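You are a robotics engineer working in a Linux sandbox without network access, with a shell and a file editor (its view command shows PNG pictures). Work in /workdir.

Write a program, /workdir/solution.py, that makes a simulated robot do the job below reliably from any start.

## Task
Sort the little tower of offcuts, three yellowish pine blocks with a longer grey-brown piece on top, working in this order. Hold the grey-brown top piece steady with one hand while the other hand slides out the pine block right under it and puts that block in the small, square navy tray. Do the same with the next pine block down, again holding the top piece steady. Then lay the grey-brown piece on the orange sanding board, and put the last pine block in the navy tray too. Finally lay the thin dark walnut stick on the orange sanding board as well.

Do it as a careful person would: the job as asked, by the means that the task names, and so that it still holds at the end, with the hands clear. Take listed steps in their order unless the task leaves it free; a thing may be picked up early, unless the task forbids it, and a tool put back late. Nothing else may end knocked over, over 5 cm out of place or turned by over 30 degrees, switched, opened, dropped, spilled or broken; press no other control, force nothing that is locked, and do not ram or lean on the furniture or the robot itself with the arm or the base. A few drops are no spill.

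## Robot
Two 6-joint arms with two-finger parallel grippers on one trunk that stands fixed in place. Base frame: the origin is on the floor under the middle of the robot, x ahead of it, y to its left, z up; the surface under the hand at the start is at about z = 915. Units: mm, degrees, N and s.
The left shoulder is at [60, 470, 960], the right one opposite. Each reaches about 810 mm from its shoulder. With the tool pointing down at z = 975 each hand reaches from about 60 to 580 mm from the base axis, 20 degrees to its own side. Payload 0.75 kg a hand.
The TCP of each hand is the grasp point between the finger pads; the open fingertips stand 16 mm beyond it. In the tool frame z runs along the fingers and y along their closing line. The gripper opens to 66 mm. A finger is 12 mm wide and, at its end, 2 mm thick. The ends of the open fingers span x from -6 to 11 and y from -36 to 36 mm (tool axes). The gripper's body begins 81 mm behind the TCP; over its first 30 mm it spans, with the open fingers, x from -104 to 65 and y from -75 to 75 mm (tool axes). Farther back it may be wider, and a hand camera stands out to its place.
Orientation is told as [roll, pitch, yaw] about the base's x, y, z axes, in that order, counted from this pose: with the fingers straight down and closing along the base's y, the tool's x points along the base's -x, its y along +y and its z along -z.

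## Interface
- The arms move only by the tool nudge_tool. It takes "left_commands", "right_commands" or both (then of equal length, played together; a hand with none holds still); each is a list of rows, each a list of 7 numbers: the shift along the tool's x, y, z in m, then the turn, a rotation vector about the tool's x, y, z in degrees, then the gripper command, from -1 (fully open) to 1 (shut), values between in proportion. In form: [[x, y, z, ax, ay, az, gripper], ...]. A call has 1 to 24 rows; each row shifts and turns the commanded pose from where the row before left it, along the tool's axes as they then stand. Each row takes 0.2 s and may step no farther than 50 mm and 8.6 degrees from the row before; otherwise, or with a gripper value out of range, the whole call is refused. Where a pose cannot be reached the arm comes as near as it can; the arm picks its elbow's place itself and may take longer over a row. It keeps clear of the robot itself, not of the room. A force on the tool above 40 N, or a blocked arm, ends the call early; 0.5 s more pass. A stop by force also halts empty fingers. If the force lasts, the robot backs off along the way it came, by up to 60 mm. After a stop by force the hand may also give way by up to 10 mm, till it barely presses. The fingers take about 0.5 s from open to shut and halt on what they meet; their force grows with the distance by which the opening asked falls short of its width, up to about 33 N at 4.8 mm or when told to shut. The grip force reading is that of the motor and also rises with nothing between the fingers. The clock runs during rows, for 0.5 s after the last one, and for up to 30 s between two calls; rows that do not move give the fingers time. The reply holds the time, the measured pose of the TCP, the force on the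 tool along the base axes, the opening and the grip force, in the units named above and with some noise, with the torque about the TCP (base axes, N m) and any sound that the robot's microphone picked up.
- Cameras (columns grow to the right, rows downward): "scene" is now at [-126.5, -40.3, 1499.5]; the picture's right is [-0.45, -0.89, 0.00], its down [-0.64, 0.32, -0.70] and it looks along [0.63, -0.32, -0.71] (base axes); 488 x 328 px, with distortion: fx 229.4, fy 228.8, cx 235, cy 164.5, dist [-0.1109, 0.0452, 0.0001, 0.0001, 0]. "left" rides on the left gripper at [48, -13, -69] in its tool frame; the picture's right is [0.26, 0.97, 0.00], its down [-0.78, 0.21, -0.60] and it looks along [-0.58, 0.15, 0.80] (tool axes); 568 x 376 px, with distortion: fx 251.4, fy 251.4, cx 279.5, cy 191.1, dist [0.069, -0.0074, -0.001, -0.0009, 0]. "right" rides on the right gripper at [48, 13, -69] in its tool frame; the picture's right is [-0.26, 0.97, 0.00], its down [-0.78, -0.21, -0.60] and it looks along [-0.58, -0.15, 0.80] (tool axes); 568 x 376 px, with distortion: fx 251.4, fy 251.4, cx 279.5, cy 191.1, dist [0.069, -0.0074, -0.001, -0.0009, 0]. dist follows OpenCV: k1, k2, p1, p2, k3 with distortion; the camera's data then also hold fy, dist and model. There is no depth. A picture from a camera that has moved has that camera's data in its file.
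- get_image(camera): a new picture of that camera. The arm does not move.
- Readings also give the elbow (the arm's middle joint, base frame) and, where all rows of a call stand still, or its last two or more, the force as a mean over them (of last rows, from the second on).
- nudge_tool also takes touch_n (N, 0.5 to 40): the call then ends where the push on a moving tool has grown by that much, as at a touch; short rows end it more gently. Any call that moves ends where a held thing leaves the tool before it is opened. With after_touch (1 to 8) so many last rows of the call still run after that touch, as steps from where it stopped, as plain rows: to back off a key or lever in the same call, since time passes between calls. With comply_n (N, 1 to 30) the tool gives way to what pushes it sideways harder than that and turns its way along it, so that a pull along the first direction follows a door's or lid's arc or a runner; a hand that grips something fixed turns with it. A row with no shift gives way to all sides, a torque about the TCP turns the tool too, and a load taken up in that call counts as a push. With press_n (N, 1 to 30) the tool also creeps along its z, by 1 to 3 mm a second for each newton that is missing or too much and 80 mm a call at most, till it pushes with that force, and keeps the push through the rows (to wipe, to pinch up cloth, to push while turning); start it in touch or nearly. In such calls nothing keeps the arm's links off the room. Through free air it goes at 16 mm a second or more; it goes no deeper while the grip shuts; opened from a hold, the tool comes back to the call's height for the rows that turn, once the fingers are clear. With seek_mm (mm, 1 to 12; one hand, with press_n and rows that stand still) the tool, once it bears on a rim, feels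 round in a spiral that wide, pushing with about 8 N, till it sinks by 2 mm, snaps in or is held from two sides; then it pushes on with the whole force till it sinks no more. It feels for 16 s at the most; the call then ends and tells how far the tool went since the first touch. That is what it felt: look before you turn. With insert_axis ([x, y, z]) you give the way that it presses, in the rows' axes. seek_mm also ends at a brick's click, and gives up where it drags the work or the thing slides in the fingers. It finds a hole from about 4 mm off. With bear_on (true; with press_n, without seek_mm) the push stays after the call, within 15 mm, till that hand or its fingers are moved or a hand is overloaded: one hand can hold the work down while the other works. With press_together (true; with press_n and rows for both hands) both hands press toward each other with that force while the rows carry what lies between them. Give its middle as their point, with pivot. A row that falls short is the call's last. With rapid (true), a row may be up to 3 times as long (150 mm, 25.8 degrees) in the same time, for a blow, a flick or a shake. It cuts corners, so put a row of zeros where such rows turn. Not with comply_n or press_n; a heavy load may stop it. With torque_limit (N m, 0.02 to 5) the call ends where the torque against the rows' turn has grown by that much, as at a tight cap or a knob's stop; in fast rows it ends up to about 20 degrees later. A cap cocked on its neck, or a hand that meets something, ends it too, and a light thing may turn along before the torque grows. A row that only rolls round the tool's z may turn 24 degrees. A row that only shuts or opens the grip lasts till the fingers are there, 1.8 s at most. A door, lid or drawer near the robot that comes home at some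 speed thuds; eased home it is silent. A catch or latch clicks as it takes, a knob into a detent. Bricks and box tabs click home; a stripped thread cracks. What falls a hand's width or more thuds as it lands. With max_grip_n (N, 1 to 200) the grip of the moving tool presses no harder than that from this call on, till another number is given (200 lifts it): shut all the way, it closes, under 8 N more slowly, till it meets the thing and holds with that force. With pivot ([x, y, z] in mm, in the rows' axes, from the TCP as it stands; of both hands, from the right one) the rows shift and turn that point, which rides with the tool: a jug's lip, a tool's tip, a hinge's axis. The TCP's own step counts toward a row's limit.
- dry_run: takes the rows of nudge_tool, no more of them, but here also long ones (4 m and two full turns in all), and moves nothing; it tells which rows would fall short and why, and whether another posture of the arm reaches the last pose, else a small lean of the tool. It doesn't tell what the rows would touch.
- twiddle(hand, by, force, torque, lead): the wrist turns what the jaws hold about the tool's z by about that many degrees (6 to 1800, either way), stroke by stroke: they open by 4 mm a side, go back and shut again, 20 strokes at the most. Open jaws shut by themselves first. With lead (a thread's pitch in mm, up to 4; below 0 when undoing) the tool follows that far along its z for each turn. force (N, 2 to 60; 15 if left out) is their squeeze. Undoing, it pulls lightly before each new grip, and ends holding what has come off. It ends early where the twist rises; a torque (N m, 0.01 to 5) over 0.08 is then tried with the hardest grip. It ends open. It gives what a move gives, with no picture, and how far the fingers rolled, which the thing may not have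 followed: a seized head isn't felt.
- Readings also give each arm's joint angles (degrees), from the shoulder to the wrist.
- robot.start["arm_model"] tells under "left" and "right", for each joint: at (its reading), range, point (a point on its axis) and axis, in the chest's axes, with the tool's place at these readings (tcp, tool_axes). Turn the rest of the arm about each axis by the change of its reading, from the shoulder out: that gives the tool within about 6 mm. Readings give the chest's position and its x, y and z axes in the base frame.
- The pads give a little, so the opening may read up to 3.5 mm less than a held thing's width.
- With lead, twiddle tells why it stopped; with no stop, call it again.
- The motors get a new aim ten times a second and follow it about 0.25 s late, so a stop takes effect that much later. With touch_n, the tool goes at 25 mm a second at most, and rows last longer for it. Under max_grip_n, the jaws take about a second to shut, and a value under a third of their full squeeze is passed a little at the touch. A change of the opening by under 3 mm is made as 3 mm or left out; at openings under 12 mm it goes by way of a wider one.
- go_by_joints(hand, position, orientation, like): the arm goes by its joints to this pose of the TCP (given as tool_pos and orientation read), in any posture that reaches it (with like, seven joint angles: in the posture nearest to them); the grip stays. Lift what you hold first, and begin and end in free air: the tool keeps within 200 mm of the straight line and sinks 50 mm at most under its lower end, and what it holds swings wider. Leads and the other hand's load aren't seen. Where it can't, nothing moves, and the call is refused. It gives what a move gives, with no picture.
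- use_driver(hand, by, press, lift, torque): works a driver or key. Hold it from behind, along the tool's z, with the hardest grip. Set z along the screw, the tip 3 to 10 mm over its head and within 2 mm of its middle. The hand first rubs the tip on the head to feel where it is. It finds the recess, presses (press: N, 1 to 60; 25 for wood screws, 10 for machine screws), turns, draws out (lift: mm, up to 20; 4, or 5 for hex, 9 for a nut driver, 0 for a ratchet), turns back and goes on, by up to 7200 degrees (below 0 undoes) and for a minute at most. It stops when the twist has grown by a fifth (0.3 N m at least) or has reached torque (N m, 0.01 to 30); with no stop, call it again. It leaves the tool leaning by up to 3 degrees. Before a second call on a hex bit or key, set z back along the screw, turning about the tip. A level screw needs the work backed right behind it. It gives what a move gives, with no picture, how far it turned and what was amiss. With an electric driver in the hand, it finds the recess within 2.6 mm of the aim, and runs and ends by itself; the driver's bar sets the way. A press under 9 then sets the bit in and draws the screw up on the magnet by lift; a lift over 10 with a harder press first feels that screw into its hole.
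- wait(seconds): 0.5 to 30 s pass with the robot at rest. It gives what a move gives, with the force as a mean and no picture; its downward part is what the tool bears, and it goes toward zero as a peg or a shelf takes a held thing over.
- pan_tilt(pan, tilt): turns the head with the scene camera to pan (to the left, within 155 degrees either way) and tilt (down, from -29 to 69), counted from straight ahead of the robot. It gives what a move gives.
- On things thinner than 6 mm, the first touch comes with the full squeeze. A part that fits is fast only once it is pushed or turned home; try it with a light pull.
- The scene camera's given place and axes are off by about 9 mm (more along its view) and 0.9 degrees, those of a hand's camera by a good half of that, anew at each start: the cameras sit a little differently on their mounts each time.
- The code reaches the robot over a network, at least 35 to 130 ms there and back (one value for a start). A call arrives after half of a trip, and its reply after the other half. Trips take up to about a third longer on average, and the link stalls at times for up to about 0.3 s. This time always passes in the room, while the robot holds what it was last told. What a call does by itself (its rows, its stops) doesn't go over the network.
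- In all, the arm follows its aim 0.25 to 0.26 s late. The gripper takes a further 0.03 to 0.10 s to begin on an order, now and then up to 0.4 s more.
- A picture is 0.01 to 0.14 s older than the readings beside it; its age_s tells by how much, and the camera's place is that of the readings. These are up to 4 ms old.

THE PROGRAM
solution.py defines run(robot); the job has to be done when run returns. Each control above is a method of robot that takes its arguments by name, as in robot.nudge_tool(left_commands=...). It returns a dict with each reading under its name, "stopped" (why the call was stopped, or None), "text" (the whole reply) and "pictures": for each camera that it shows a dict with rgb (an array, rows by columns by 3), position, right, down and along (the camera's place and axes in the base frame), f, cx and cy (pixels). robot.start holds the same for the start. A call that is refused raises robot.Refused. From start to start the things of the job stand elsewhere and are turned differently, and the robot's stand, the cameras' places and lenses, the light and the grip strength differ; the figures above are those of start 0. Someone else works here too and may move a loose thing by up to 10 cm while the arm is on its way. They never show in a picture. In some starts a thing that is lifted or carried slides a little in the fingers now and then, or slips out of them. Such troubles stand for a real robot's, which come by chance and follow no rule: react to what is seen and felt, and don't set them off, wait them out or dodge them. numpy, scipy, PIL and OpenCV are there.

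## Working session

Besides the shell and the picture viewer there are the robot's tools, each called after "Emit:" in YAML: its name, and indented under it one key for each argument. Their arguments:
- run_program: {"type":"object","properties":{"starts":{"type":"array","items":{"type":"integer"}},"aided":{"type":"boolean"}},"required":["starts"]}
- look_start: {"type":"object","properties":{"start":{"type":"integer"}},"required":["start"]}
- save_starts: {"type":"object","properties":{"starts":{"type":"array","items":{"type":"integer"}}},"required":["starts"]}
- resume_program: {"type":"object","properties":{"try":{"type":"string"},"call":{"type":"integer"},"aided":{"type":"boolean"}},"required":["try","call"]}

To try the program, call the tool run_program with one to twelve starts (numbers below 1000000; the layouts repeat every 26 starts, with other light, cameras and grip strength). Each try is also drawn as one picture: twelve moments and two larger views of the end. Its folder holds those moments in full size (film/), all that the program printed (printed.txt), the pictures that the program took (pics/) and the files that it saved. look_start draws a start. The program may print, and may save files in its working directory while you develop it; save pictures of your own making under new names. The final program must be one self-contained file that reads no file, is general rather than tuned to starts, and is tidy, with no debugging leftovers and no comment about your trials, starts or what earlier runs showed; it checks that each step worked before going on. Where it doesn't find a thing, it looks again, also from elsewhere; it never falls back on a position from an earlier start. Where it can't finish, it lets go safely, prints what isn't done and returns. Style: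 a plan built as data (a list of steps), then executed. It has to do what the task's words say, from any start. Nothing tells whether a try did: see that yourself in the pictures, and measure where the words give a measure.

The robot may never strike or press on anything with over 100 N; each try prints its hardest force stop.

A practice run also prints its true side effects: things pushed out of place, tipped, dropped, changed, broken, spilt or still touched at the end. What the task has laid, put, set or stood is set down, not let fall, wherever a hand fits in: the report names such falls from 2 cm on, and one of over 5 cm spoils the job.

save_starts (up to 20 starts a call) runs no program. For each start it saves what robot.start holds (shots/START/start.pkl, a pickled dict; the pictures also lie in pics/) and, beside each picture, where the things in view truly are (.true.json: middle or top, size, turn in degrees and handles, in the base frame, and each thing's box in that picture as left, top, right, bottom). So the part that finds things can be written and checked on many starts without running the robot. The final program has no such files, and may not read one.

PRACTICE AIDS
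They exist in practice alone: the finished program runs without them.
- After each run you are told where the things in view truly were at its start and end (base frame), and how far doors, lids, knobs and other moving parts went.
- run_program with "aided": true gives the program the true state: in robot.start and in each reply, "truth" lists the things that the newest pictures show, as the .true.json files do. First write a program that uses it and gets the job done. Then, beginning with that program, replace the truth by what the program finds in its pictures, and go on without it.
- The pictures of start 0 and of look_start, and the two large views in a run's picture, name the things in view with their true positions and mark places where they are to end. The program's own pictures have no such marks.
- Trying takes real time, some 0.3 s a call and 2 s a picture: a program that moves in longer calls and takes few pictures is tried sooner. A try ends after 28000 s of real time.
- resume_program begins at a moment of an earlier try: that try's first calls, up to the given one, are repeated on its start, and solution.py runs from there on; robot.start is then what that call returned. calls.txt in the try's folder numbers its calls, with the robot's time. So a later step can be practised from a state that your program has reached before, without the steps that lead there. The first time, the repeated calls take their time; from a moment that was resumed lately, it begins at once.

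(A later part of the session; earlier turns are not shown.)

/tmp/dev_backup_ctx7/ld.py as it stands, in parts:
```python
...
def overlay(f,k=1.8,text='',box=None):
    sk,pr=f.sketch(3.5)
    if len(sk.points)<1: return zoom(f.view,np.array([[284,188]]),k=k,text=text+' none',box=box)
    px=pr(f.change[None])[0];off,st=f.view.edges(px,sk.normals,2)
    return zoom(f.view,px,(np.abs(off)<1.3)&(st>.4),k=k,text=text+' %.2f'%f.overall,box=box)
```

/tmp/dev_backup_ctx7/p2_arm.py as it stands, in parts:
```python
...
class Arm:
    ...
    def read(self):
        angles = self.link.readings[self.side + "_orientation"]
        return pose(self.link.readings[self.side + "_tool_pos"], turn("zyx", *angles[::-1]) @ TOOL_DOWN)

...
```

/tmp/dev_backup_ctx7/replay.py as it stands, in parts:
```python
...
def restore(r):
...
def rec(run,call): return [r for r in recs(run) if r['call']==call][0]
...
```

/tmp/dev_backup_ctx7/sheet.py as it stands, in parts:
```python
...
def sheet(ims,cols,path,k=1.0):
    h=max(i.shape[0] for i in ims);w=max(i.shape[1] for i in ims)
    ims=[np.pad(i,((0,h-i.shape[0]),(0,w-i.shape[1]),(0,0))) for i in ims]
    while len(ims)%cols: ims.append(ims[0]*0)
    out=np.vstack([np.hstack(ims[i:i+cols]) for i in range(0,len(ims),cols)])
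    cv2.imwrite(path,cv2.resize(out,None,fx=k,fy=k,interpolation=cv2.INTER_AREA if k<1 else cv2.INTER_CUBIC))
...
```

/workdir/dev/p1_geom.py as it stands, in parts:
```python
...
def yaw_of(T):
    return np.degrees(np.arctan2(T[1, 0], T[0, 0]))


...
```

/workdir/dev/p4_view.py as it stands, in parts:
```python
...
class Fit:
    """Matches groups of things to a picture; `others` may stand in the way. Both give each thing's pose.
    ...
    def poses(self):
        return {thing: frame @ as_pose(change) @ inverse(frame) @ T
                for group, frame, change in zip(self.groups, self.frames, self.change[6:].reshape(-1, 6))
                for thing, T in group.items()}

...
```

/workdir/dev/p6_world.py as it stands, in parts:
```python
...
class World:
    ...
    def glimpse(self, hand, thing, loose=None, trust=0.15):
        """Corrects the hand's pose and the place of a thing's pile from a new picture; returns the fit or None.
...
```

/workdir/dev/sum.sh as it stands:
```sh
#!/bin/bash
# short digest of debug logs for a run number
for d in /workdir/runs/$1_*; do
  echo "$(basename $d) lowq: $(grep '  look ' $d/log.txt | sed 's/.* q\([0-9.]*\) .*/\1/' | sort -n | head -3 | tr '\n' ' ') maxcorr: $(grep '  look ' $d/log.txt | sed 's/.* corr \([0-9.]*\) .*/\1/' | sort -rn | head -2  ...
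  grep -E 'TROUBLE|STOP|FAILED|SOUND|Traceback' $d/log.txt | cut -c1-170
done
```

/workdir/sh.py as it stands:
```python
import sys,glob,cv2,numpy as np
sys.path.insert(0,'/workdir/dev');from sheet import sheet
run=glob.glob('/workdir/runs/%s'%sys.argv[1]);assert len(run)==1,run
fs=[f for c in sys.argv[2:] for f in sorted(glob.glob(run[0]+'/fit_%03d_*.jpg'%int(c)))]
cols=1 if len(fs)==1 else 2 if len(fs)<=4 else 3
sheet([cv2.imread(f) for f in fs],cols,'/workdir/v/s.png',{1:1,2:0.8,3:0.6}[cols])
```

Emit:
run_program:
  starts: [1040,1043,1044,1045,1046,1049,1055,1057,1058,1059,1060,1061]

```text
start 1040: the program ran to its end; ended at 485 s after 300 calls; force stops 0; side effects: none; picture: runs/024_start1040/film.png
truly, at the start (base frame, mm): grey offcut middle [370.0, -50.0, 966.0], turned -90.0 degrees; pine offcut middle [370.0, -50.0, 951.0], turned -90.0 degrees; pine offcut middle [370.0, -50.0, 934.0], turned -90.0 degrees; orange sanding board middle [550.0, -256.0, 924.0], turned -119.0 degrees; pine offcut middle [370.0, -50.0, 921.0], turned -90.0 degrees; short walnut trim middle [282.0, -185.0, 920.0], turned 79.0 degrees; drill chuck middle [422.0, 542.0, 1100.0], turned to 0.0 degrees (shut 0.0, open 360.0); drill trigger middle [483.0, 574.0, 1055.0], slid to -0.0 (shut 0.0, open 8.0); trim router middle [350.0, 676.0, 1071.0], turned -78.0 degrees; router switch middle [297.0, 682.0, 1023.0], slid to 0.0 (shut 0.0, open 12.0); cordless drill middle [501.0, 584.0, 1048.0], turned 28.0 degrees; pack two release button middle [463.0, 564.0, 948.0], slid to -0.0 (shut 0.0, open 4.0); battery pack middle [350.0, 676.0, 940.0], turned -78.0 degrees; thin side template middle [410.0, 292.0, 919.0], turned -94.0 degrees; battery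 pack middle [510.0, 589.0, 940.0], turned 28.0 degrees; brad nailer middle [659.0, 490.0, 1072.0], turned 115.0 degrees
truly, at the end (base frame, mm): grey offcut middle [561.0, -229.0, 939.0], turned 159.0 degrees; pine offcut middle [548.0, 22.0, 928.0], turned -78.0 degrees; pine offcut middle [550.0, 18.0, 944.0], turned -36.0 degrees; orange sanding board middle [550.0, -256.0, 924.0], turned -119.0 degrees; pine offcut middle [551.0, 18.0, 958.0], turned -43.0 degrees; short walnut trim middle [538.0, -295.0, 938.0], turned -21.0 degrees; drill chuck middle [422.0, 542.0, 1100.0], turned to 0.0 degrees (shut 0.0, open 360.0); thin side template middle [410.0, 292.0, 919.0], turned -94.0 degrees; trim router middle [350.0, 676.0, 1071.0], turned -78.0 degrees; cordless drill middle [501.0, 584.0, 1048.0], turned 28.0 degrees; pack two release button middle [463.0, 564.0, 948.0], slid to -0.0 (shut 0.0, open 4.0); battery pack middle [350.0, 676.0, 940.0], turned -78.0 degrees; battery pack middle [510.0, 589.0, 940.0], turned 28.0 degrees; brad nailer middle [659.0, 490.0, 1072.0], turned 115.0 degrees; nailer trigger middle [660.0, 488.0, 1081.0], slid to -0.0 (shut 0.0, open 7.0)
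truly, parts that move: drill chuck turns from 0 (shut) to 360 (open) degrees: 0 at the start, 0 to 0 on the way, 0 at the end; drill trigger slides from 0 (shut) to 8 (open) mm: -0 at the start, -0 to -0 on the way, -0 at the end; router switch slides from 0 (shut) to 12 (open) mm: 0 at the start, 0 to 0 on the way, 0 at the end; pack two release button slides from 0 (shut) to 4 (open) mm: -0 at the start, -0 to -0 on the way, -0 at the end; nailer safety nose slides from 0 (shut) to 6 (open) mm: -0 at the start, -0 to -0 on the way, -0 at the end; pack three release button slides from 0 (shut) to 4 (open) mm: -0 at the start, -0 to -0 on the way, -0 at the end; nailer trigger slides from 0 (shut) to 7 (open) mm: -0 at the start, -0 to -0 on the way, -0 at the end
The job is done.

start 1043: the program ran to its end; ended at 584 s after 297 calls; force stops 0; side effects: none; picture: runs/024_start1043/film.png
truly, at the start (base frame, mm): grey offcut middle [420.0, 0.0, 966.0], turned -90.0 degrees; pine offcut middle [420.0, 0.0, 951.0], turned -90.0 degrees; pine offcut middle [420.0, 0.0, 934.0], turned -90.0 degrees; orange sanding board middle [651.0, -159.0, 924.0], turned 38.0 degrees; pine offcut middle [420.0, 0.0, 921.0], turned -90.0 degrees; short walnut trim middle [459.0, -321.0, 920.0], turned -44.0 degrees; drill chuck middle [472.0, 592.0, 1100.0], turned to 0.0 degrees (shut 0.0, open 360.0); router switch middle [347.0, 732.0, 1023.0], slid to 0.0 (shut 0.0, open 12.0); trim router middle [400.0, 726.0, 1071.0], turned -78.0 degrees; thin side template middle [460.0, 342.0, 919.0], turned -94.0 degrees; cordless drill middle [551.0, 634.0, 1048.0], turned 28.0 degrees; pack two release button middle [513.0, 614.0, 948.0], slid to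 -0.0 (shut 0.0, open 4.0); battery pack middle [400.0, 726.0, 940.0], turned -78.0 degrees; battery pack middle [560.0, 639.0, 940.0], turned 28.0 degrees; brad nailer middle [709.0, 539.0, 1072.0], turned 115.0 degrees; nailer trigger middle [710.0, 538.0, 1081.0], slid to -0.0 (shut 0.0, open 7.0)
truly, at the end (base frame, mm): grey offcut middle [653.0, -160.0, 939.0], turned 177.0 degrees; pine offcut middle [672.0, 87.0, 928.0], turned -26.0 degrees; pine offcut middle [667.0, 91.0, 944.0], turned -33.0 degrees; orange sanding board middle [651.0, -159.0, 924.0], turned 38.0 degrees; pine offcut middle [663.0, 93.0, 958.0], turned -38.0 degrees; short walnut trim middle [681.0, -212.0, 938.0], turned 12.0 degrees; drill chuck middle [472.0, 592.0, 1100.0], turned to 0.0 degrees (shut 0.0, open 360.0); thin side template middle [460.0, 342.0, 919.0], turned -94.0 degrees; trim router middle [400.0, 726.0, 1071.0], turned -78.0 degrees; drill trigger middle [533.0, 624.0, 1055.0], slid to -0.0 (shut 0.0, open 8.0); pack two release button middle [513.0, 614.0, 948.0], slid to -0.0 (shut 0.0, open 4.0); cordless drill middle [551.0, 634.0, 1048.0], turned 28.0 degrees; battery pack middle [400.0, 726.0, 940.0], turned -78.0 degrees
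truly, parts that move: drill chuck turns from 0 (shut) to 360 (open) degrees: 0 at the start, 0 to 0 on the way, 0 at the end; router switch slides from 0 (shut) to 12 (open) mm: 0 at the start, 0 to 0 on the way, 0 at the end; pack two release button slides from 0 (shut) to 4 (open) mm: -0 at the start, -0 to -0 on the way, -0 at the end; nailer trigger slides from 0 (shut) to 7 (open) mm: -0 at the start, -0 to -0 on the way, -0 at the end; drill trigger slides from 0 (shut) to 8 (open) mm: -0 at the start, -0 to -0 on the way, -0 at the end; nailer safety nose slides from 0 (shut) to 6 (open) mm: -0 at the start, -0 to -0 on the way, -0 at the end; pack three release button slides from 0 (shut) to 4 (open) mm: -0 at the start, -0 to -0 on the way, -0 at the end
The job is done.

start 1044: the program ran to its end; ended at 495 s after 310 calls; force stops 0; side effects: none; picture: runs/024_start1044/film.png
truly, at the start (base frame, mm): grey offcut middle [370.0, -50.0, 966.0], turned -90.0 degrees; pine offcut middle [370.0, -50.0, 951.0], turned -90.0 degrees; small navy tray top [494.0, 33.0, 918.0], turned 89.0 degrees; pine offcut middle [370.0, -50.0, 934.0], turned -90.0 degrees; orange sanding board middle [538.0, -190.0, 924.0], turned -27.0 degrees; pine offcut middle [370.0, -50.0, 921.0], turned -90.0 degrees; short walnut trim middle [338.0, -289.0, 920.0], turned -140.0 degrees; drill chuck middle [422.0, 542.0, 1100.0], turned to 0.0 degrees (shut 0.0, open 360.0); trim router middle [350.0, 676.0, 1071.0], turned -78.0 degrees; router switch middle [297.0, 682.0, 1023.0], slid to 0.0 (shut 0.0, open 12.0); cordless drill middle [501.0, 584.0, 1048.0], turned 28.0 degrees; pack two release button middle [463.0, 564.0, 948.0], slid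 to -0.0 (shut 0.0, open 4.0); battery pack middle [350.0, 676.0, 940.0], turned -78.0 degrees; thin side template middle [410.0, 292.0, 919.0], turned -94.0 degrees; battery pack middle [510.0, 589.0, 940.0], turned 28.0 degrees; brad nailer middle [659.0, 489.0, 1072.0], turned 115.0 degrees
truly, at the end (base frame, mm): grey offcut middle [513.0, -177.0, 939.0], turned -120.0 degrees; pine offcut middle [524.0, 27.0, 928.0], turned -56.0 degrees; small navy tray top [515.0, 31.0, 918.0], turned 90.0 degrees; pine offcut middle [525.0, 28.0, 944.0], turned -50.0 degrees; orange sanding board middle [538.0, -190.0, 924.0], turned -27.0 degrees; pine offcut middle [525.0, 29.0, 958.0], turned -50.0 degrees; short walnut trim middle [576.0, -209.0, 938.0], turned -120.0 degrees; drill chuck middle [422.0, 542.0, 1100.0], turned to 0.0 degrees (shut 0.0, open 360.0); drill trigger middle [483.0, 574.0, 1055.0], slid to -0.0 (shut 0.0, open 8.0); thin side template middle [410.0, 292.0, 919.0], turned -94.0 degrees; cordless drill middle [501.0, 584.0, 1048.0], turned 28.0 degrees; pack two release button middle [463.0, 564.0, 948.0], slid to -0.0 (shut 0.0, open 4.0); battery pack middle [350.0, 676.0, 940.0], turned -78.0 degrees; battery pack middle [510.0, 589.0, 940.0], turned 28.0 degrees; brad nailer middle [659.0, 489.0, 1072.0], turned 115.0 degrees; nailer trigger middle [660.0, 488.0, 1081.0], slid to -0.0 (shut 0.0, open 7.0)
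truly, parts that move: drill chuck turns from 0 (shut) to 360 (open) degrees: 0 at the start, 0 to 0 on the way, 0 at the end; router switch slides from 0 (shut) to 12 (open) mm: 0 at the start, 0 to 0 on the way, 0 at the end; pack two release button slides from 0 (shut) to 4 (open) mm: -0 at the start, -0 to -0 on the way, -0 at the end; drill trigger slides from 0 (shut) to 8 (open) mm: -0 at the start, -0 to -0 on the way, -0 at the end; nailer safety nose slides from 0 (shut) to 6 (open) mm: -0 at the start, -0 to -0 on the way, -0 at the end; pack three release button slides from 0 (shut) to 4 (open) mm: -0 at the start, -0 to -0 on the way, -0 at the end; nailer trigger slides from 0 (shut) to 7 (open) mm: -0 at the start, -0 to -0 on the way, -0 at the end
The job is done.

start 1045: the program ran to its end; ended at 582 s after 319 calls; force stops 0; side effects: none; picture: runs/024_start1045/film.png
truly, at the start (base frame, mm): grey offcut middle [420.0, 0.0, 966.0], turned -90.0 degrees; pine offcut middle [420.0, 0.0, 951.0], turned -90.0 degrees; small navy tray top [664.0, 67.0, 918.0], turned -153.0 degrees; pine offcut middle [420.0, 0.0, 934.0], turned -90.0 degrees; orange sanding board middle [582.0, -161.0, 924.0], turned 15.0 degrees; pine offcut middle [420.0, 0.0, 921.0], turned -90.0 degrees; short walnut trim middle [425.0, -346.0, 920.0], turned 166.0 degrees; drill chuck middle [472.0, 592.0, 1100.0], turned to 0.0 degrees (shut 0.0, open 360.0); router bit middle [399.0, 732.0, 1152.0], turned to 0.0 degrees (shut 0.0, open 360.0); router switch middle [347.0, 732.0, 1023.0], slid to 0.0 (shut 0.0, open 12.0); trim router middle [400.0, 726.0, 1071.0], turned -78.0 degrees; thin side template middle [460.0, 342.0, 919.0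], turned -94.0 degrees; cordless drill middle [551.0, 634.0, 1048.0], turned 28.0 degrees; pack two release button middle [513.0, 614.0, 948.0], slid to -0.0 (shut 0.0, open 4.0); battery pack middle [400.0, 726.0, 940.0], turned -78.0 degrees; battery pack middle [560.0, 639.0, 940.0], turned 28.0 degrees
truly, at the end (base frame, mm): grey offcut middle [567.0, -156.0, 939.0], turned -105.0 degrees; pine offcut middle [659.0, 66.0, 944.0], turned -40.0 degrees; orange sanding board middle [582.0, -161.0, 924.0], turned 15.0 degrees; pine offcut middle [654.0, 71.0, 958.0], turned -40.0 degrees; short walnut trim middle [621.0, -183.0, 938.0], turned -104.0 degrees; thin side template middle [460.0, 342.0, 919.0], turned -94.0 degrees; trim router middle [400.0, 726.0, 1071.0], turned -78.0 degrees; pack two release button middle [513.0, 614.0, 948.0], slid to -0.0 (shut 0.0, open 4.0); cordless drill middle [551.0, 634.0, 1048.0], turned 28.0 degrees; battery pack middle [400.0, 726.0, 940.0], turned -78.0 degrees
truly, parts that move: drill chuck turns from 0 (shut) to 360 (open) degrees: 0 at the start, 0 to 0 on the way, 0 at the end; router bit turns from 0 (shut) to 360 (open) degrees: 0 at the start, 0 to 0 on the way, 0 at the end; router switch slides from 0 (shut) to 12 (open) mm: 0 at the start, 0 to 0 on the way, 0 at the end; pack two release button slides from 0 (shut) to 4 (open) mm: -0 at the start, -0 to -0 on the way, -0 at the end; drill trigger slides from 0 (shut) to 8 (open) mm: -0 at the start, -0 to -0 on the way, -0 at the end; nailer trigger slides from 0 (shut) to 7 (open) mm: -0 at the start, -0 to -0 on the way, -0 at the end; nailer safety nose slides from 0 (shut) to 6 (open) mm: -0 at the start, -0 to -0 on the way, -0 at the end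; pack three release button slides from 0 (shut) to 4 (open) mm: -0 at the start, -0 to -0 on the way, -0 at the end
The job is done.

start 1046: the program ran to its end; ended at 545 s after 336 calls; force stops 0; side effects: none; picture: runs/024_start1046/film.png
truly, at the start (base frame, mm): grey offcut middle [370.0, -50.0, 966.0], turned -90.0 degrees; pine offcut middle [370.0, -50.0, 951.0], turned -90.0 degrees; small navy tray top [469.0, 32.0, 918.0], turned -180.0 degrees; pine offcut middle [370.0, -50.0, 934.0], turned -90.0 degrees; orange sanding board middle [517.0, -211.0, 924.0], turned 163.0 degrees; pine offcut middle [370.0, -50.0, 921.0], turned -90.0 degrees; short walnut trim middle [348.0, -318.0, 920.0], turned 104.0 degrees; drill chuck middle [422.0, 542.0, 1100.0], turned to 0.0 degrees (shut 0.0, open 360.0); trim router middle [350.0, 676.0, 1071.0], turned -78.0 degrees; router switch middle [297.0, 682.0, 1023.0], slid to 0.0 (shut 0.0, open 12.0); cordless drill middle [501.0, 584.0, 1048.0], turned 28.0 degrees; pack two release button middle [463.0, 564.0, 948.0], slid to -0.0 (shut 0.0, open 4.0); battery pack middle [350.0, 676.0, 940.0], turned -78.0 degrees; thin side template middle [410.0, 292.0, 919.0], turned -94.0 degrees; battery pack middle [510.0, 589.0, 940.0], turned 28.0 degrees; brad nailer middle [659.0, 489.0, 1072.0], turned 115.0 degrees
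truly, at the end (base frame, mm): grey offcut middle [492.0, -198.0, 939.0], turned -121.0 degrees; pine offcut middle [502.0, 27.0, 928.0], turned -2.0 degrees; small navy tray top [501.0, 27.0, 918.0], turned -177.0 degrees; pine offcut middle [502.0, 28.0, 944.0], turned -56.0 degrees; orange sanding board middle [517.0, -211.0, 924.0], turned 163.0 degrees; pine offcut middle [499.0, 29.0, 958.0], turned -45.0 degrees; short walnut trim middle [554.0, -233.0, 938.0], turned -121.0 degrees; thin side template middle [410.0, 292.0, 919.0], turned -94.0 degrees; cordless drill middle [501.0, 584.0, 1048.0], turned 28.0 degrees; pack two release button middle [463.0, 564.0, 948.0], slid to -0.0 (shut 0.0, open 4.0); battery pack middle [510.0, 589.0, 940.0], turned 28.0 degrees; brad nailer middle [659.0, 489.0, 1072.0], turned 115.0 degrees; nailer trigger middle [660.0, 488.0, 1081.0], slid to -0.0 (shut 0.0, open 7.0)
truly, parts that move: drill chuck turns from 0 (shut) to 360 (open) degrees: 0 at the start, 0 to 0 on the way, 0 at the end; router switch slides from 0 (shut) to 12 (open) mm: 0 at the start, 0 to 0 on the way, 0 at the end; pack two release button slides from 0 (shut) to 4 (open) mm: -0 at the start, -0 to -0 on the way, -0 at the end; nailer safety nose slides from 0 (shut) to 6 (open) mm: -0 at the start, -0 to -0 on the way, -0 at the end; pack three release button slides from 0 (shut) to 4 (open) mm: -0 at the start, -0 to -0 on the way, -0 at the end; nailer trigger slides from 0 (shut) to 7 (open) mm: -0 at the start, -0 to -0 on the way, -0 at the end; drill trigger slides from 0 (shut) to 8 (open) mm: -0 at the start, -0 to -0 on the way, -0 at the end
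The job is done.

start 1049: the program ran to its end; ended at 576 s after 319 calls; force stops 1, the hardest at 40 N; side effects: none; picture: runs/024_start1049/film.png
truly, at the start (base frame, mm): grey offcut middle [370.0, -50.0, 966.0], turned -90.0 degrees; pine offcut middle [370.0, -50.0, 951.0], turned -90.0 degrees; small navy tray top [549.0, -43.0, 918.0], turned 175.0 degrees; pine offcut middle [370.0, -50.0, 934.0], turned -90.0 degrees; orange sanding board middle [603.0, -256.0, 924.0], turned 146.0 degrees; pine offcut middle [370.0, -50.0, 921.0], turned -90.0 degrees; short walnut trim middle [392.0, -277.0, 920.0], turned -103.0 degrees; drill chuck middle [422.0, 542.0, 1100.0], turned to 0.0 degrees (shut 0.0, open 360.0); trim router middle [350.0, 676.0, 1071.0], turned -78.0 degrees; router switch middle [297.0, 682.0, 1023.0], slid to 0.0 (shut 0.0, open 12.0); cordless drill middle [501.0, 584.0, 1048.0], turned 28.0 degrees; pack two release button middle [463.0, 564.0, 948.0], slid to -0.0 (shut 0.0, open 4.0); battery pack middle [350.0, 676.0, 940.0], turned -78.0 degrees; thin side template middle [410.0, 292.0, 919.0], turned -94.0 degrees; battery pack middle [510.0, 589.0, 940.0], turned 28.0 degrees; brad nailer middle [659.0, 490.0, 1072.0], turned 115.0 degrees
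truly, at the end (base frame, mm): grey offcut middle [580.0, -239.0, 939.0], turned -128.0 degrees; pine offcut middle [542.0, -39.0, 928.0], turned -47.0 degrees; small navy tray top [549.0, -43.0, 918.0], turned 175.0 degrees; pine offcut middle [544.0, -46.0, 944.0], turned -35.0 degrees; orange sanding board middle [603.0, -256.0, 924.0], turned 146.0 degrees; pine offcut middle [545.0, -45.0, 958.0], turned -46.0 degrees; short walnut trim middle [616.0, -299.0, 938.0], turned -143.0 degrees; thin side template middle [410.0, 292.0, 919.0], turned -94.0 degrees; trim router middle [350.0, 676.0, 1071.0], turned -78.0 degrees; cordless drill middle [501.0, 584.0, 1048.0], turned 28.0 degrees; pack two release button middle [463.0, 564.0, 948.0], slid to -0.0 (shut 0.0, open 4.0); battery pack middle [350.0, 676.0, 940.0], turned -78.0 degrees; battery pack middle [510.0, 589.0, 940.0], turned 28.0 degrees; brad nailer middle [659.0, 490.0, 1072.0], turned 115.0 degrees
truly, parts that move: drill chuck turns from 0 (shut) to 360 (open) degrees: 0 at the start, 0 to 0 on the way, 0 at the end; router switch slides from 0 (shut) to 12 (open) mm: 0 at the start, 0 to 0 on the way, 0 at the end; pack two release button slides from 0 (shut) to 4 (open) mm: -0 at the start, -0 to -0 on the way, -0 at the end; drill trigger slides from 0 (shut) to 8 (open) mm: -0 at the start, -0 to -0 on the way, -0 at the end; nailer trigger slides from 0 (shut) to 7 (open) mm: -0 at the start, -0 to -0 on the way, -0 at the end
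The job is done.

start 1055: the program ran to its end; ended at 564 s after 343 calls; force stops 0; side effects: none; picture: runs/024_start1055/film.png
truly, at the start (base frame, mm): grey offcut middle [370.0, -50.0, 966.0], turned -90.0 degrees; pine offcut middle [370.0, -50.0, 951.0], turned -90.0 degrees; pine offcut middle [370.0, -50.0, 934.0], turned -90.0 degrees; orange sanding board middle [553.0, -282.0, 924.0], turned 39.0 degrees; pine offcut middle [370.0, -50.0, 921.0], turned -90.0 degrees; short walnut trim middle [385.0, -341.0, 920.0], turned 106.0 degrees; drill chuck middle [422.0, 542.0, 1100.0], turned to 0.0 degrees (shut 0.0, open 360.0); trim router middle [350.0, 676.0, 1071.0], turned -78.0 degrees; router switch middle [297.0, 682.0, 1023.0], slid to 0.0 (shut 0.0, open 12.0); cordless drill middle [501.0, 584.0, 1048.0], turned 28.0 degrees; pack two release button middle [463.0, 564.0, 948.0], slid to -0.0 (shut 0.0, open 4.0); battery pack middle [350.0, 676.0, 940.0], turned -78.0 degrees; thin side template middle [410.0, 292.0, 919.0], turned -94.0 degrees; battery pack middle [510.0, 589.0, 940.0], turned 28.0 degrees; brad nailer middle [659.0, 489.0, 1072.0], turned 115.0 degrees; nailer trigger middle [660.0, 488.0, 1081.0], slid to -0.0 (shut 0.0, open 7.0)
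truly, at the end (base frame, mm): grey offcut middle [570.0, -258.0, 939.0], turned 142.0 degrees; pine offcut middle [539.0, 15.0, 928.0], turned -43.0 degrees; pine offcut middle [541.0, 28.0, 944.0], turned -42.0 degrees; orange sanding board middle [553.0, -282.0, 924.0], turned 39.0 degrees; pine offcut middle [541.0, 31.0, 958.0], turned -42.0 degrees; short walnut trim middle [528.0, -314.0, 938.0], turned 141.0 degrees; drill chuck middle [422.0, 542.0, 1100.0], turned to 0.0 degrees (shut 0.0, open 360.0); thin side template middle [410.0, 292.0, 919.0], turned -94.0 degrees; trim router middle [350.0, 676.0, 1071.0], turned -78.0 degrees; cordless drill middle [501.0, 584.0, 1048.0], turned 28.0 degrees; pack two release button middle [463.0, 564.0, 948.0], slid to -0.0 (shut 0.0, open 4.0); battery pack middle [350.0, 676.0, 940.0], turned -78.0 degrees; battery pack middle [510.0, 589.0, 940.0], turned 28.0 degrees
truly, parts that move: drill chuck turns from 0 (shut) to 360 (open) degrees: 0 at the start, 0 to 0 on the way, 0 at the end; router switch slides from 0 (shut) to 12 (open) mm: 0 at the start, 0 to 0 on the way, 0 at the end; pack two release button slides from 0 (shut) to 4 (open) mm: -0 at the start, -0 to -0 on the way, -0 at the end; nailer trigger slides from 0 (shut) to 7 (open) mm: -0 at the start, -0 to -0 on the way, -0 at the end; nailer safety nose slides from 0 (shut) to 6 (open) mm: -0 at the start, -0 to -0 on the way, -0 at the end; pack three release button slides from 0 (shut) to 4 (open) mm: -0 at the start, -0 to -0 on the way, -0 at the end; drill trigger slides from 0 (shut) to 8 (open) mm: -0 at the start, -0 to -0 on the way, -0 at the end
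Setback: the navy tray has moved.
Setback: the navy tray has moved.
The job is done.

start 1057: the program ran to its end; ended at 561 s after 363 calls; force stops 0; side effects: none; picture: runs/024_start1057/film.png
truly, at the start (base frame, mm): grey offcut middle [420.0, 100.0, 966.0], turned -90.0 degrees; pine offcut middle [420.0, 100.0, 951.0], turned -90.0 degrees; pine offcut middle [420.0, 100.0, 934.0], turned -90.0 degrees; orange sanding board middle [655.0, -100.0, 924.0], turned 74.0 degrees; pine offcut middle [420.0, 100.0, 921.0], turned -90.0 degrees; short walnut trim middle [426.0, -15.0, 920.0], turned 20.0 degrees; small navy tray middle [599.0, 170.0, 942.0], turned 90.0 degrees; thin side template middle [460.0, 442.0, 919.0], turned -94.0 degrees
truly, at the end (base frame, mm): grey offcut middle [637.0, -93.0, 939.0], turned -164.0 degrees; pine offcut middle [604.0, 169.0, 928.0], turned -47.0 degrees; pine offcut middle [604.0, 168.0, 944.0], turned -29.0 degrees; orange sanding board middle [655.0, -100.0, 924.0], turned 74.0 degrees; pine offcut middle [604.0, 167.0, 958.0], turned -29.0 degrees; short walnut trim middle [683.0, -135.0, 938.0], turned 17.0 degrees; thin side template middle [460.0, 442.0, 919.0], turned -94.0 degrees
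truly, parts that move: drill chuck turns from 0 (shut) to 360 (open) degrees: 0 at the start, 0 to 0 on the way, 0 at the end; pack three release button slides from 0 (shut) to 4 (open) mm: -0 at the start, -0 to -0 on the way, -0 at the end; nailer trigger slides from 0 (shut) to 7 (open) mm: -0 at the start, -0 to -0 on the way, -0 at the end; drill trigger slides from 0 (shut) to 8 (open) mm: -0 at the start, -0 to -0 on the way, -0 at the end; pack two release button slides from 0 (shut) to 4 (open) mm: -0 at the start, -0 to -0 on the way, -0 at the end
The job is done.

start 1058: the program ran to its end; ended at 533 s after 317 calls; force stops 0; side effects: none; picture: runs/024_start1058/film.png
truly, at the start (base frame, mm): grey offcut middle [420.0, 100.0, 966.0], turned -90.0 degrees; pine offcut middle [420.0, 100.0, 951.0], turned -90.0 degrees; pine offcut middle [420.0, 100.0, 934.0], turned -90.0 degrees; orange sanding board middle [587.0, -123.0, 924.0], turned -170.0 degrees; pine offcut middle [420.0, 100.0, 921.0], turned -90.0 degrees; short walnut trim middle [376.0, -157.0, 920.0], turned 131.0 degrees; small navy tray middle [614.0, 143.0, 942.0], turned 71.0 degrees
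truly, at the end (base frame, mm): grey offcut middle [574.0, -121.0, 939.0], turned -102.0 degrees; pine offcut middle [616.0, 142.0, 928.0], turned -18.0 degrees; pine offcut middle [616.0, 142.0, 944.0], turned -30.0 degrees; orange sanding board middle [587.0, -123.0, 924.0], turned -170.0 degrees; pine offcut middle [616.0, 141.0, 958.0], turned -30.0 degrees; short walnut trim middle [630.0, -146.0, 938.0], turned -102.0 degrees; thin side template middle [460.0, 442.0, 919.0], turned -94.0 degrees
truly, parts that move: nailer safety nose slides from 0 (shut) to 6 (open) mm: -0 at the start, -0 to -0 on the way, -0 at the end; drill chuck turns from 0 (shut) to 360 (open) degrees: 0 at the start, 0 to 0 on the way, 0 at the end; pack two release button slides from 0 (shut) to 4 (open) mm: -0 at the start, -0 to -0 on the way, -0 at the end; pack three release button slides from 0 (shut) to 4 (open) mm: -0 at the start, -0 to -0 on the way, -0 at the end; nailer trigger slides from 0 (shut) to 7 (open) mm: -0 at the start, -0 to -0 on the way, -0 at the end
The job is done.

start 1059: the program ran to its end; ended at 487 s after 293 calls; force stops 0; side effects: none; picture: runs/024_start1059/film.png
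truly, at the start (base frame, mm): grey offcut middle [370.0, 50.0, 966.0], turned -90.0 degrees; pine offcut middle [370.0, 50.0, 951.0], turned -90.0 degrees; small navy tray top [545.0, 120.0, 918.0], turned 2.0 degrees; pine offcut middle [370.0, 50.0, 934.0], turned -90.0 degrees; orange sanding board middle [631.0, -90.0, 924.0], turned 121.0 degrees; pine offcut middle [370.0, 50.0, 921.0], turned -90.0 degrees; short walnut trim middle [275.0, -187.0, 920.0], turned -72.0 degrees; small navy tray middle [545.0, 120.0, 942.0], turned 2.0 degrees; thin side template middle [410.0, 392.0, 919.0], turned -94.0 degrees
truly, at the end (base frame, mm): grey offcut middle [615.0, -67.0, 939.0], turned -147.0 degrees; pine offcut middle [549.0, 117.0, 928.0], turned 0.0 degrees; small navy tray top [545.0, 120.0, 918.0], turned 2.0 degrees; pine offcut middle [548.0, 117.0, 944.0], turned -36.0 degrees; orange sanding board middle [631.0, -90.0, 924.0], turned 121.0 degrees; pine offcut middle [547.0, 118.0, 958.0], turned -36.0 degrees; short walnut trim middle [636.0, -120.0, 938.0], turned 33.0 degrees; thin side template middle [410.0, 392.0, 919.0], turned -94.0 degrees; cordless drill middle [501.0, 684.0, 1048.0], turned 28.0 degrees
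truly, parts that move: drill chuck turns from 0 (shut) to 360 (open) degrees: 0 at the start, 0 to 0 on the way, 0 at the end; drill trigger slides from 0 (shut) to 8 (open) mm: -0 at the start, -0 to -0 on the way, -0 at the end; router switch slides from 0 (shut) to 12 (open) mm: 0 at the start, 0 to 0 on the way, 0 at the end; pack two release button slides from 0 (shut) to 4 (open) mm: -0 at the start, -0 to -0 on the way, -0 at the end; nailer safety nose slides from 0 (shut) to 6 (open) mm: -0 at the start, -0 to -0 on the way, -0 at the end; pack three release button slides from 0 (shut) to 4 (open) mm: -0 at the start, -0 to -0 on the way, -0 at the end; nailer trigger slides from 0 (shut) to 7 (open) mm: -0 at the start, -0 to -0 on the way, -0 at the end
The job is done.

start 1060: the program ran to its end; ended at 491 s after 291 calls; force stops 0; side effects: none; picture: runs/024_start1060/film.png
truly, at the start (base frame, mm): grey offcut middle [370.0, 50.0, 966.0], turned -90.0 degrees; pine offcut middle [370.0, 50.0, 951.0], turned -90.0 degrees; pine offcut middle [370.0, 50.0, 934.0], turned -90.0 degrees; orange sanding board middle [535.0, -155.0, 924.0], turned 141.0 degrees; pine offcut middle [370.0, 50.0, 921.0], turned -90.0 degrees; short walnut trim middle [287.0, -200.0, 920.0], turned 90.0 degrees; small navy tray middle [619.0, 84.0, 942.0], turned -101.0 degrees; thin side template middle [410.0, 392.0, 919.0], turned -94.0 degrees; timber block middle [690.0, -400.0, 1065.0], turned -90.0 degrees
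truly, at the end (base frame, mm): grey offcut middle [513.0, -137.0, 939.0], turned -132.0 degrees; pine offcut middle [622.0, 82.0, 928.0], turned -11.0 degrees; pine offcut middle [621.0, 83.0, 944.0], turned -29.0 degrees; orange sanding board middle [535.0, -155.0, 924.0], turned 141.0 degrees; pine offcut middle [620.0, 84.0, 958.0], turned -35.0 degrees; short walnut trim middle [558.0, -190.0, 938.0], turned 34.0 degrees; thin side template middle [410.0, 392.0, 919.0], turned -94.0 degrees; drill chuck middle [422.0, 642.0, 1100.0], turned to 0.0 degrees (shut 0.0, open 360.0); cordless drill middle [501.0, 684.0, 1048.0], turned 28.0 degrees; trim router middle [350.0, 776.0, 1071.0], turned -78.0 degrees; pack two release button middle [463.0, 664.0, 948.0], slid to -0.0 (shut 0.0, open 4.0)
truly, parts that move: drill chuck turns from 0 (shut) to 360 (open) degrees: 0 at the start, 0 to 0 on the way, 0 at the end; router bit turns from 0 (shut) to 360 (open) degrees: 0 at the start, 0 to 0 on the way, 0 at the end; router switch slides from 0 (shut) to 12 (open) mm: 0 at the start, 0 to 0 on the way, 0 at the end; pack two release button slides from 0 (shut) to 4 (open) mm: -0 at the start, -0 to -0 on the way, -0 at the end; drill trigger slides from 0 (shut) to 8 (open) mm: -0 at the start, -0 to -0 on the way, -0 at the end; pack three release button slides from 0 (shut) to 4 (open) mm: -0 at the start, -0 to -0 on the way, -0 at the end; nailer trigger slides from 0 (shut) to 7 (open) mm: -0 at the start, -0 to -0 on the way, -0 at the end
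The job is done.

start 1061: the program ran to its end; ended at 543 s after 294 calls; force stops 0; side effects: none; picture: runs/024_start1061/film.png
truly, at the start (base frame, mm): grey offcut middle [370.0, -50.0, 966.0], turned -90.0 degrees; pine offcut middle [370.0, -50.0, 951.0], turned -90.0 degrees; pine offcut middle [370.0, -50.0, 934.0], turned -90.0 degrees; orange sanding board middle [576.0, -206.0, 924.0], turned -170.0 degrees; pine offcut middle [370.0, -50.0, 921.0], turned -90.0 degrees; short walnut trim middle [334.0, -384.0, 920.0], turned -168.0 degrees; drill chuck middle [422.0, 542.0, 1100.0], turned to 0.0 degrees (shut 0.0, open 360.0); trim router middle [350.0, 676.0, 1071.0], turned -78.0 degrees; router switch middle [297.0, 682.0, 1023.0], slid to 0.0 (shut 0.0, open 12.0); cordless drill middle [501.0, 584.0, 1048.0], turned 28.0 degrees; pack two release button middle [463.0, 564.0, 948.0], slid to -0.0 (shut 0.0, open 4.0); battery pack middle [350.0, 676.0, 940.0], turned -78.0 degrees; thin side template middle [410.0, 292.0, 919.0], turned -94.0 degrees; battery pack middle [510.0, 589.0, 940.0], turned 28.0 degrees; brad nailer middle [659.0, 490.0, 1072.0], turned 115.0 degrees; nailer trigger middle [660.0, 488.0, 1081.0], slid to -0.0 (shut 0.0, open 7.0)
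truly, at the end (base frame, mm): grey offcut middle [549.0, -205.0, 939.0], turned -93.0 degrees; pine offcut middle [593.0, 26.0, 928.0], turned -16.0 degrees; small navy tray top [592.0, 28.0, 918.0], turned -105.0 degrees; pine offcut middle [595.0, 25.0, 944.0], turned -22.0 degrees; orange sanding board middle [576.0, -206.0, 924.0], turned -170.0 degrees; pine offcut middle [594.0, 24.0, 958.0], turned -40.0 degrees; short walnut trim middle [612.0, -234.0, 938.0], turned -108.0 degrees; thin side template middle [410.0, 292.0, 919.0], turned -94.0 degrees; cordless drill middle [501.0, 584.0, 1048.0], turned 28.0 degrees; pack two release button middle [463.0, 564.0, 948.0], slid to -0.0 (shut 0.0, open 4.0); battery pack middle [350.0, 676.0, 940.0], turned -78.0 degrees; battery pack middle [510.0, 589.0, 940.0], turned 28.0 degrees; brad nailer middle [659.0, 490.0, 1072.0], turned 115.0 degrees; nailer trigger middle [660.0, 488.0, 1081.0], slid to -0.0 (shut 0.0, open 7.0)
truly, parts that move: drill chuck turns from 0 (shut) to 360 (open) degrees: 0 at the start, 0 to 0 on the way, 0 at the end; router switch slides from 0 (shut) to 12 (open) mm: 0 at the start, 0 to 0 on the way, 0 at the end; pack two release button slides from 0 (shut) to 4 (open) mm: -0 at the start, -0 to -0 on the way, -0 at the end; nailer trigger slides from 0 (shut) to 7 (open) mm: -0 at the start, -0 to -0 on the way, -0 at the end; drill trigger slides from 0 (shut) to 8 (open) mm: -0 at the start, -0 to -0 on the way, -0 at the end; nailer safety nose slides from 0 (shut) to 6 (open) mm: -0 at the start, -0 to -0 on the way, -0 at the end; pack three release button slides from 0 (shut) to 4 (open) mm: -0 at the start, -0 to -0 on the way, -0 at the end
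The job is done.
```

```bash
cd /workdir; dev/sum.sh 024; echo; grep -v '^\S* \S*    held' runs/024_start1055/log.txt | grep -E 'navy|spot|touch' | cut -c1-170 | head -48
```

```text
024_start1040 lowq: 0.68 0.79 0.80  maxcorr: 5.3 3.3  drops: 0 minworth: 3.1 pushes: 0
024_start1043 lowq: 0.69 0.69 0.77  maxcorr: 6.3 6.1  drops: 15 minworth: -10.3 pushes: 0
024_start1044 lowq: 0.79 0.81 0.81  maxcorr: 9.3 6.0  drops: 5 minworth: 2.7 pushes: 1
024_start1045 lowq: 0.65 0.73 0.79  maxcorr: 15.2 6.1  drops: 15 minworth: -9.8 pushes: 0
024_start1046 lowq: 0.77 0.78 0.78  maxcorr: 6.8 3.6  drops: 5 minworth: 2.1 pushes: 2
024_start1049 lowq: 0.81 0.82 0.84  maxcorr: 5.9 5.9  drops: 15 minworth: -7.2 pushes: 0
[274 506s] STOP nudge_tool stopped in row 2 (left hand): the force on the tool passed its limit at 40 N (the readings are from after the stop); the commanded pose is now 
024_start1055 lowq: 0.58 0.66 0.69  maxcorr: 8.7 7.4  drops: 5 minworth: 0.1 pushes: 0
[214 349s] TROUBLE in lay left navy tray : the navy tray has moved
[221 363s] TROUBLE in lay left navy tray : the navy tray has moved
024_start1057 lowq: 0.70 0.72 0.73  maxcorr: 9.0 4.7  drops: 0 minworth: 4.8 pushes: 0
024_start1058 lowq: 0.66 0.75 0.79  maxcorr: 9.9 9.5  drops: 0 minworth: -0.1 pushes: 0
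024_start1059 lowq: 0.68 0.78 0.78  maxcorr: 7.6 5.8  drops: 0 minworth: 3.3 pushes: 0
024_start1060 lowq: 0.76 0.77 0.78  maxcorr: 9.6 5.8  drops: 0 minworth: -0.3 pushes: 0
024_start1061 lowq: 0.71 0.76 0.79  maxcorr: 9.7 8.6  drops: 0 minworth: -0.9 pushes: 0

[10 10s]   spot scene bottom pine block True [380.2 -50.8 921. ] -90 ['0.99/0.98', '0.99/0.98', '0.99/0.98', '0.43/0.29']
[10 10s]   spot scene navy tray True [567.3  37.7 942.5] -180 ['0.80/0.87', '0.64/0.92', '0.61/0.95', '0.60/0.93']
[10 10s]   spot scene sanding board True [ 565.8 -280.8  924. ] -51 ['0.96/0.94', '0.95/0.93', '0.94/0.93', '0.93/0.93']
[10 10s]   spot scene walnut stick True [ 396.6 -340.7  920. ] -74 ['0.96/1.17', '0.95/1.17', '0.94/0.60', '0.83/0.49']
[17 28s]  look l navy tray  n8 q0.58 s0.54 nav0.58/126 corr 6.5 1.4 | err 
[86 130s]   touch_down   above goal [ 0.9 -0.3  0. ] beyond 5.0
[89 135s] == put top pine block navy tray
[89 135s] == pick left top pine block navy tray
[90 136s]   choose_grip left top pine block navy tray open 66 [377.1  50.8 943. ] h-90.0 d60.0 r0.0
[95 158s]   choose_grip left top pine block navy tray open 66 [377.2  51.5 943. ] h-90.1 d60.0 r0.0
[108 190s] == lay left navy tray
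[108 190s]   spot worth 1.1 [550.8  21.3 948.3] h-42.4 d59.3 r0.0 drop 5
[112 196s]  look l navy tray  n5 q0.81 s0.65 nav0.81/82 corr 0.9 0.4 | err 
[112 196s]   spot worth 0.1 [544.1  20.1 948.9] h-42.3 d61.7 r0.2 drop 5
[115 202s]  look l navy tray  n7 q0.69 s0.86 nav0.69/117 corr 3.7 0.6 | err 
[122 214s]   touch_down   above goal [ 1.7 -0.8  5.8] beyond -1.0
[128 223s]  look l navy tray  n8 q0.75 s0.92 nav0.67/136 top0.92/60 corr 1.7 0.2 | err 
[185 301s]   touch_down   above goal [ 1.6 -1.6  1. ] beyond 5.0
[188 306s] == put middle pine block navy tray
[188 306s] == pick left middle pine block navy tray
[189 308s]   choose_grip left middle pine block navy tray open 66 [377.4  44.2 935.9] h-90.2 d55.0 r0.0
[194 317s]   choose_grip left middle pine block navy tray open 66 [377.9  44.2 935.9] h-90.2 d55.0 r0.0
[207 336s] == lay left navy tray
[207 336s]   spot worth 5.8 [546.   17.6 961.6] h-18.6 d54.8 r0.0 drop 0
[211 343s]  look l navy tray  n2 q0.91 s0.96 nav0.91/71 corr 1.0 0.5 | err 
[211 343s]   spot worth 5.8 [546.3  17.  961.2] h-19.1 d54.6 r-0.6 drop 0
[214 349s]  look l navy tray  n11 q0.66 s0.85 nav0.66/83 corr 0.7 0.3 | err 
[214 349s] TROUBLE in lay left navy tray : the navy tray has moved
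[215 353s] == put middle pine block navy tray
[215 353s] == lay left navy tray
[215 353s]   spot worth 6.8 [543.9  38.6 963.8] h-41.5 d55.7 r-0.4 drop 0
[218 356s]  look l navy tray  n3 q0.83 s0.87 nav0.83/106 corr 2.1 1.5 | err 
[218 356s]   spot worth 6.8 [537.7  38.  966.3] h-41.7 d56.6 r-0.2 drop 0
[221 363s]  look l navy tray  n10 q0.98 s1.31 nav0.98/104 corr 1.5 0.9 | err 
[221 363s] TROUBLE in lay left navy tray : the navy tray has moved
[222 367s] == put middle pine block navy tray
[222 367s] == lay left navy tray
[222 367s]   spot worth 6.6 [542.9  30.2 965.4] h-42.5 d55.7 r-0.4 drop 0
[225 370s]  look l navy tray  n2 q0.89 s1.15 nav0.89/63 corr 1.2 0.2 | err 
[225 370s]   spot worth 6.4 [542.7  30.2 967.9] h-42.0 d57.2 r-0.2 drop 0
[228 376s]  look l navy tray  n4 q0.98 s1.32 nav0.98/96 corr 1.8 0.2 | err 
[237 389s]   touch_down   above goal [ 2.5  2.1 -2.3] beyond 5.0
[243 398s]  look l navy tray  n1 q0.97 s1.27 nav0.98/111 mid0.95/50 corr 0.4 0.1 | err 
[245 404s]   spot worth 7.1 [ 545.3 -247.4  954.8] h-40.1 d51.6 r0.0 drop 0
[250 414s]   spot worth 7.1 [ 546.1 -247.8  951.8] h-39.9 d49.0 r-0.2 drop 0
[258 427s]   touch_down   above goal [ 1.2 -0.1 -0.6] beyond 5.0
[264 435s] == put bottom pine block navy tray
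[266 442s] == pick left bottom pine block navy tray
```

```bash
cd /workdir; python sh.py 024_start1055 17 112 115 128 214 221; grep -h 'look l navy tray' runs/019_*/log.txt runs/024_*/log.txt | awk '{c=substr($1,2)+0} c<30' | sed 's/.* n\([0-9]*\) q\([0-9.]*\) s\([0-9.]*\).*/\2/' | sort -n | tr '\n' ' '
```

```text
0.58 0.79 0.80 0.81 0.81 0.82 0.82 0.83 0.83 0.83 0.84 0.84 0.84 0.85 0.85 0.86 0.86 0.87 0.87 0.87 0.88 0.89 0.89 0.89 0.89 0.92 0.94 
```

View /workdir/v/s.png

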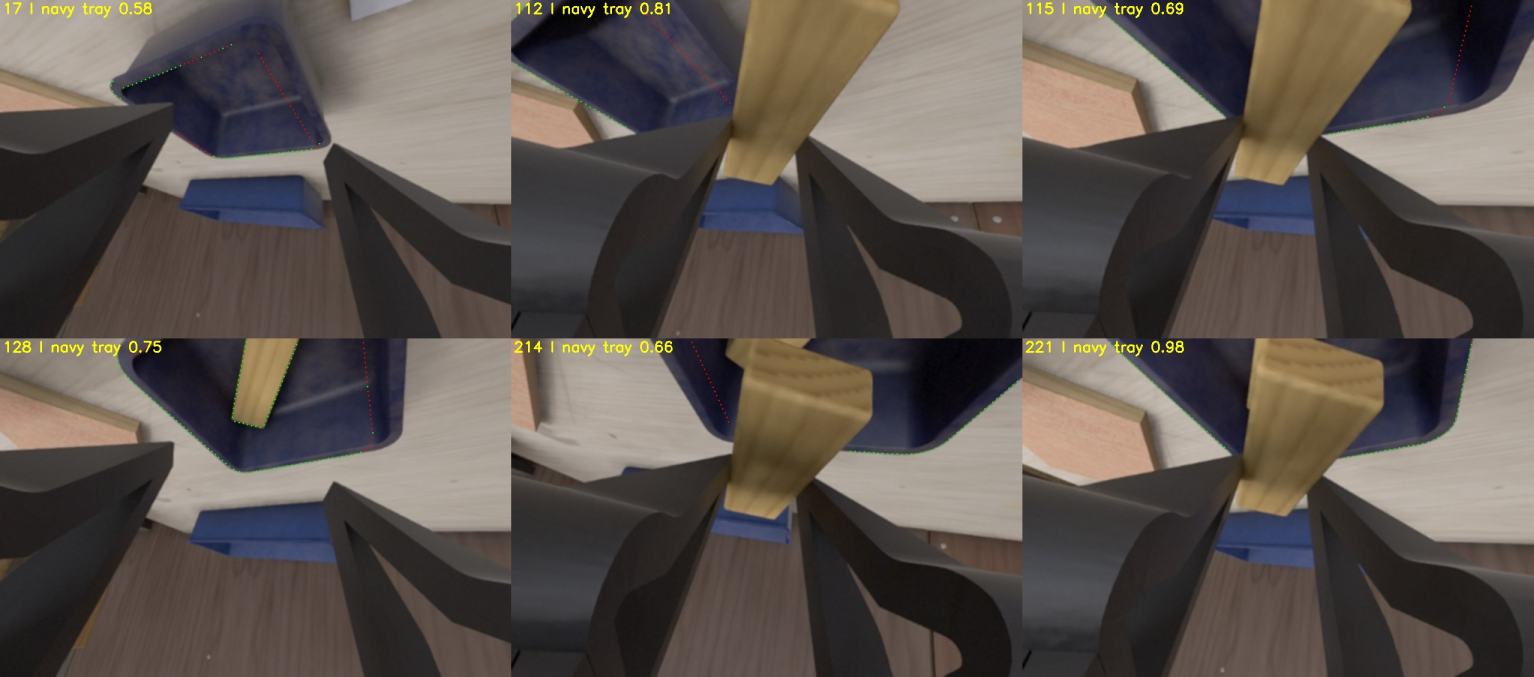

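```bash
cd /workdir; cat > /tmp/cand.py <<'EOF'
exec(open('/workdir/dev/replay.py').read())
run=sys.argv[1]; ims=[]
for call in map(int,sys.argv[2:]):
    r=rec(run,call); j,h,t,loose=restore(r); fits=[]; old=Fit.run
    def run2(s,d): old(s,d); fits.append(s); return s
    Fit.run=run2; p0=t.pose
    f=j.glimpse(h,t,loose,0 if call<30 else 0.15); Fit.run=old
    print(call,'before',p0[:3,3],'%.0f'%yaw_of(p0),'after',t.place,'%.0f'%yaw_of(t.pose))
    for x in fits:
        if t in x.poses:
            print('   ','*' if x is f else ' ',x.poses[t][:3,3],'yaw %.0f q%.2f s%.2f m%.2f n%d'%(yaw_of(x.poses[t]),x.overall,x.standing,x.merit,x.shown[t]),'1s' if x.one_sided else '',x.change[:6])
            if call<30: ims.append(overlay(x,1.0,'%.0f'%yaw_of(x.poses[t]),(0,0,380,250)))
if ims: sheet(ims,4,'/workdir/v/s.png')
EOF
OMP_NUM_THREADS=1 python /tmp/cand.py 024_start1055 17 112 115 128
```

```text
17 before [548.9  34.9 942.5] -180 after [553.5  27.5 942.5] -180
    * [553.5  27.5 942.5] yaw -180 q0.58 s0.54 m0.57 n126 1s [ 6.1  2.4 -0.2  0.6 -1.3 -0.1]
      [535.5  19.9 942.5] yaw -90 q0.82 s0.83 m0.68 n134 1s [-3.5 -9.6 -2.4 -0.2  0.3 -0.8]
      [541.8   6.8 942.5] yaw 179 q0.74 s0.65 m0.61 n120 1s [-5.6 -6.7  3.  -0.2 -0.4 -1.4]
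      [540.8  30.7 942.5] yaw -89 q0.82 s0.87 m0.68 n135 1s [ 0.6  0.3 -2.1 -0.2  0.3  0.1]
      [540.   29.5 942.5] yaw -89 q0.82 s0.87 m0.68 n135 1s [-0.  -0.8 -2.1 -0.2  0.3 -0. ]
      [552.1  23.2 942.5] yaw -179 q0.71 s0.67 m0.61 n122 1s [ 2.5  5.5  2.5  0.1 -0.6  0.4]
      [543.5  32.6 942.5] yaw -89 q0.82 s0.87 m0.68 n135 1s [ 3.   1.9 -2.1 -0.2  0.3  0.4]
      [555.2  34.5 942.5] yaw 180 q0.68 s0.63 m0.59 n127 1s [ 6.6  9.8  1.4  1.4 -1.2  0.3]
112 before [550.3  21.8 942.5] -180 after [549.7  21.6 942.5] 180
    * [549.7  21.6 942.5] yaw 180 q0.81 s0.65 m0.46 n82 1s [ 0.9  0.3 -0.3  0.1  0.1  0.3]
      [548.2  18.8 942.5] yaw 179 q0.80 s0.66 m0.46 n83 1s [ 0.1  0.1  0.2 -0.1  0.1  0. ]
      [543.5  37.1 942.5] yaw -91 q0.92 s1.03 m0.62 n70 1s [ 0.3 -0.5 -2.4  1.   0.1  0. ]
      [550.4  21.4 942.5] yaw -180 q0.80 s0.68 m0.48 n84 1s [ 1.5  3.2 -0.4 -0.3  0.5  0.6]
115 before [549.7  21.6 942.5] 180 after [549.4  20.6 942.5] 179
    * [549.4  20.6 942.5] yaw 179 q0.69 s0.86 m0.67 n117  [ 1.8  1.7  3.1  0.3 -0.3 -0.1]
      [492.7  -9.2 942.5] yaw -142 q0.16 s0.17 m0.06 n64 1s [ 0.3  0.1 -0.1  0.  -0.   0. ]
      [487.2  -7.7 942.5] yaw 128 q0.16 s0.17 m0.06 n63 1s [ 0.3  0.1  0.1  0.  -0.   0. ]
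      [542.2  21.9 942.5] yaw 180 q0.70 s0.91 m0.69 n119  [ 0.3  0.1  0.3  0.1  0.  -0. ]
      [542.1  30.1 942.5] yaw -90 q0.99 s1.32 m1.17 n120 1s [ 0.3 -0.5 -2.5  0.2  0.3 -0. ]
      [549.6  21.7 942.5] yaw 180 q0.69 s0.89 m0.67 n117  [ 3.   2.9  2.9  0.2 -0.2  0.5]
128 before [549.4  20.6 942.5] 179 after [550.1  19.6 942.5] 180
    * [550.1  19.6 942.5] yaw 180 q0.75 s0.92 m0.71 n136  [-0.9  0.4  1.   0.2 -0.3  0.1]
      [551.7  17.9 942.5] yaw -180 q0.58 s0.65 m0.57 n167  [-0.2  0.   1.3 -0.1 -0.3  0.3]
      [551.   28.1 942.5] yaw 92 q0.63 s0.77 m0.76 n141  [ 0.7 -0.6 -2.2 -0.1  0.   0.1]
      [553.6  28.1 942.5] yaw 94 q0.30 s0.38 m0.49 n141  [ 0.5  0.1 -0.6 -0.1  0.   0.2]
      [551.6  19.9 942.5] yaw -179 q0.42 s0.44 m0.49 n166  [ 0.2  0.9  1.1  0.  -0.2  0.4]
      [551.1  18.3 942.5] yaw 179 q0.76 s0.93 m0.70 n136  [-0.8  0.3  1.4  0.1 -0.3  0.1]
      [544.9  30.1 942.5] yaw -91 q0.94 s1.17 m1.04 n141  [ 0.8 -0.4 -4.6  0.2  0.4 -0.2]
      [550.   20.3 942.5] yaw 179 q0.77 s0.94 m0.70 n137  [-2.8  0.4  1.3  0.8 -0.8  0. ]
```

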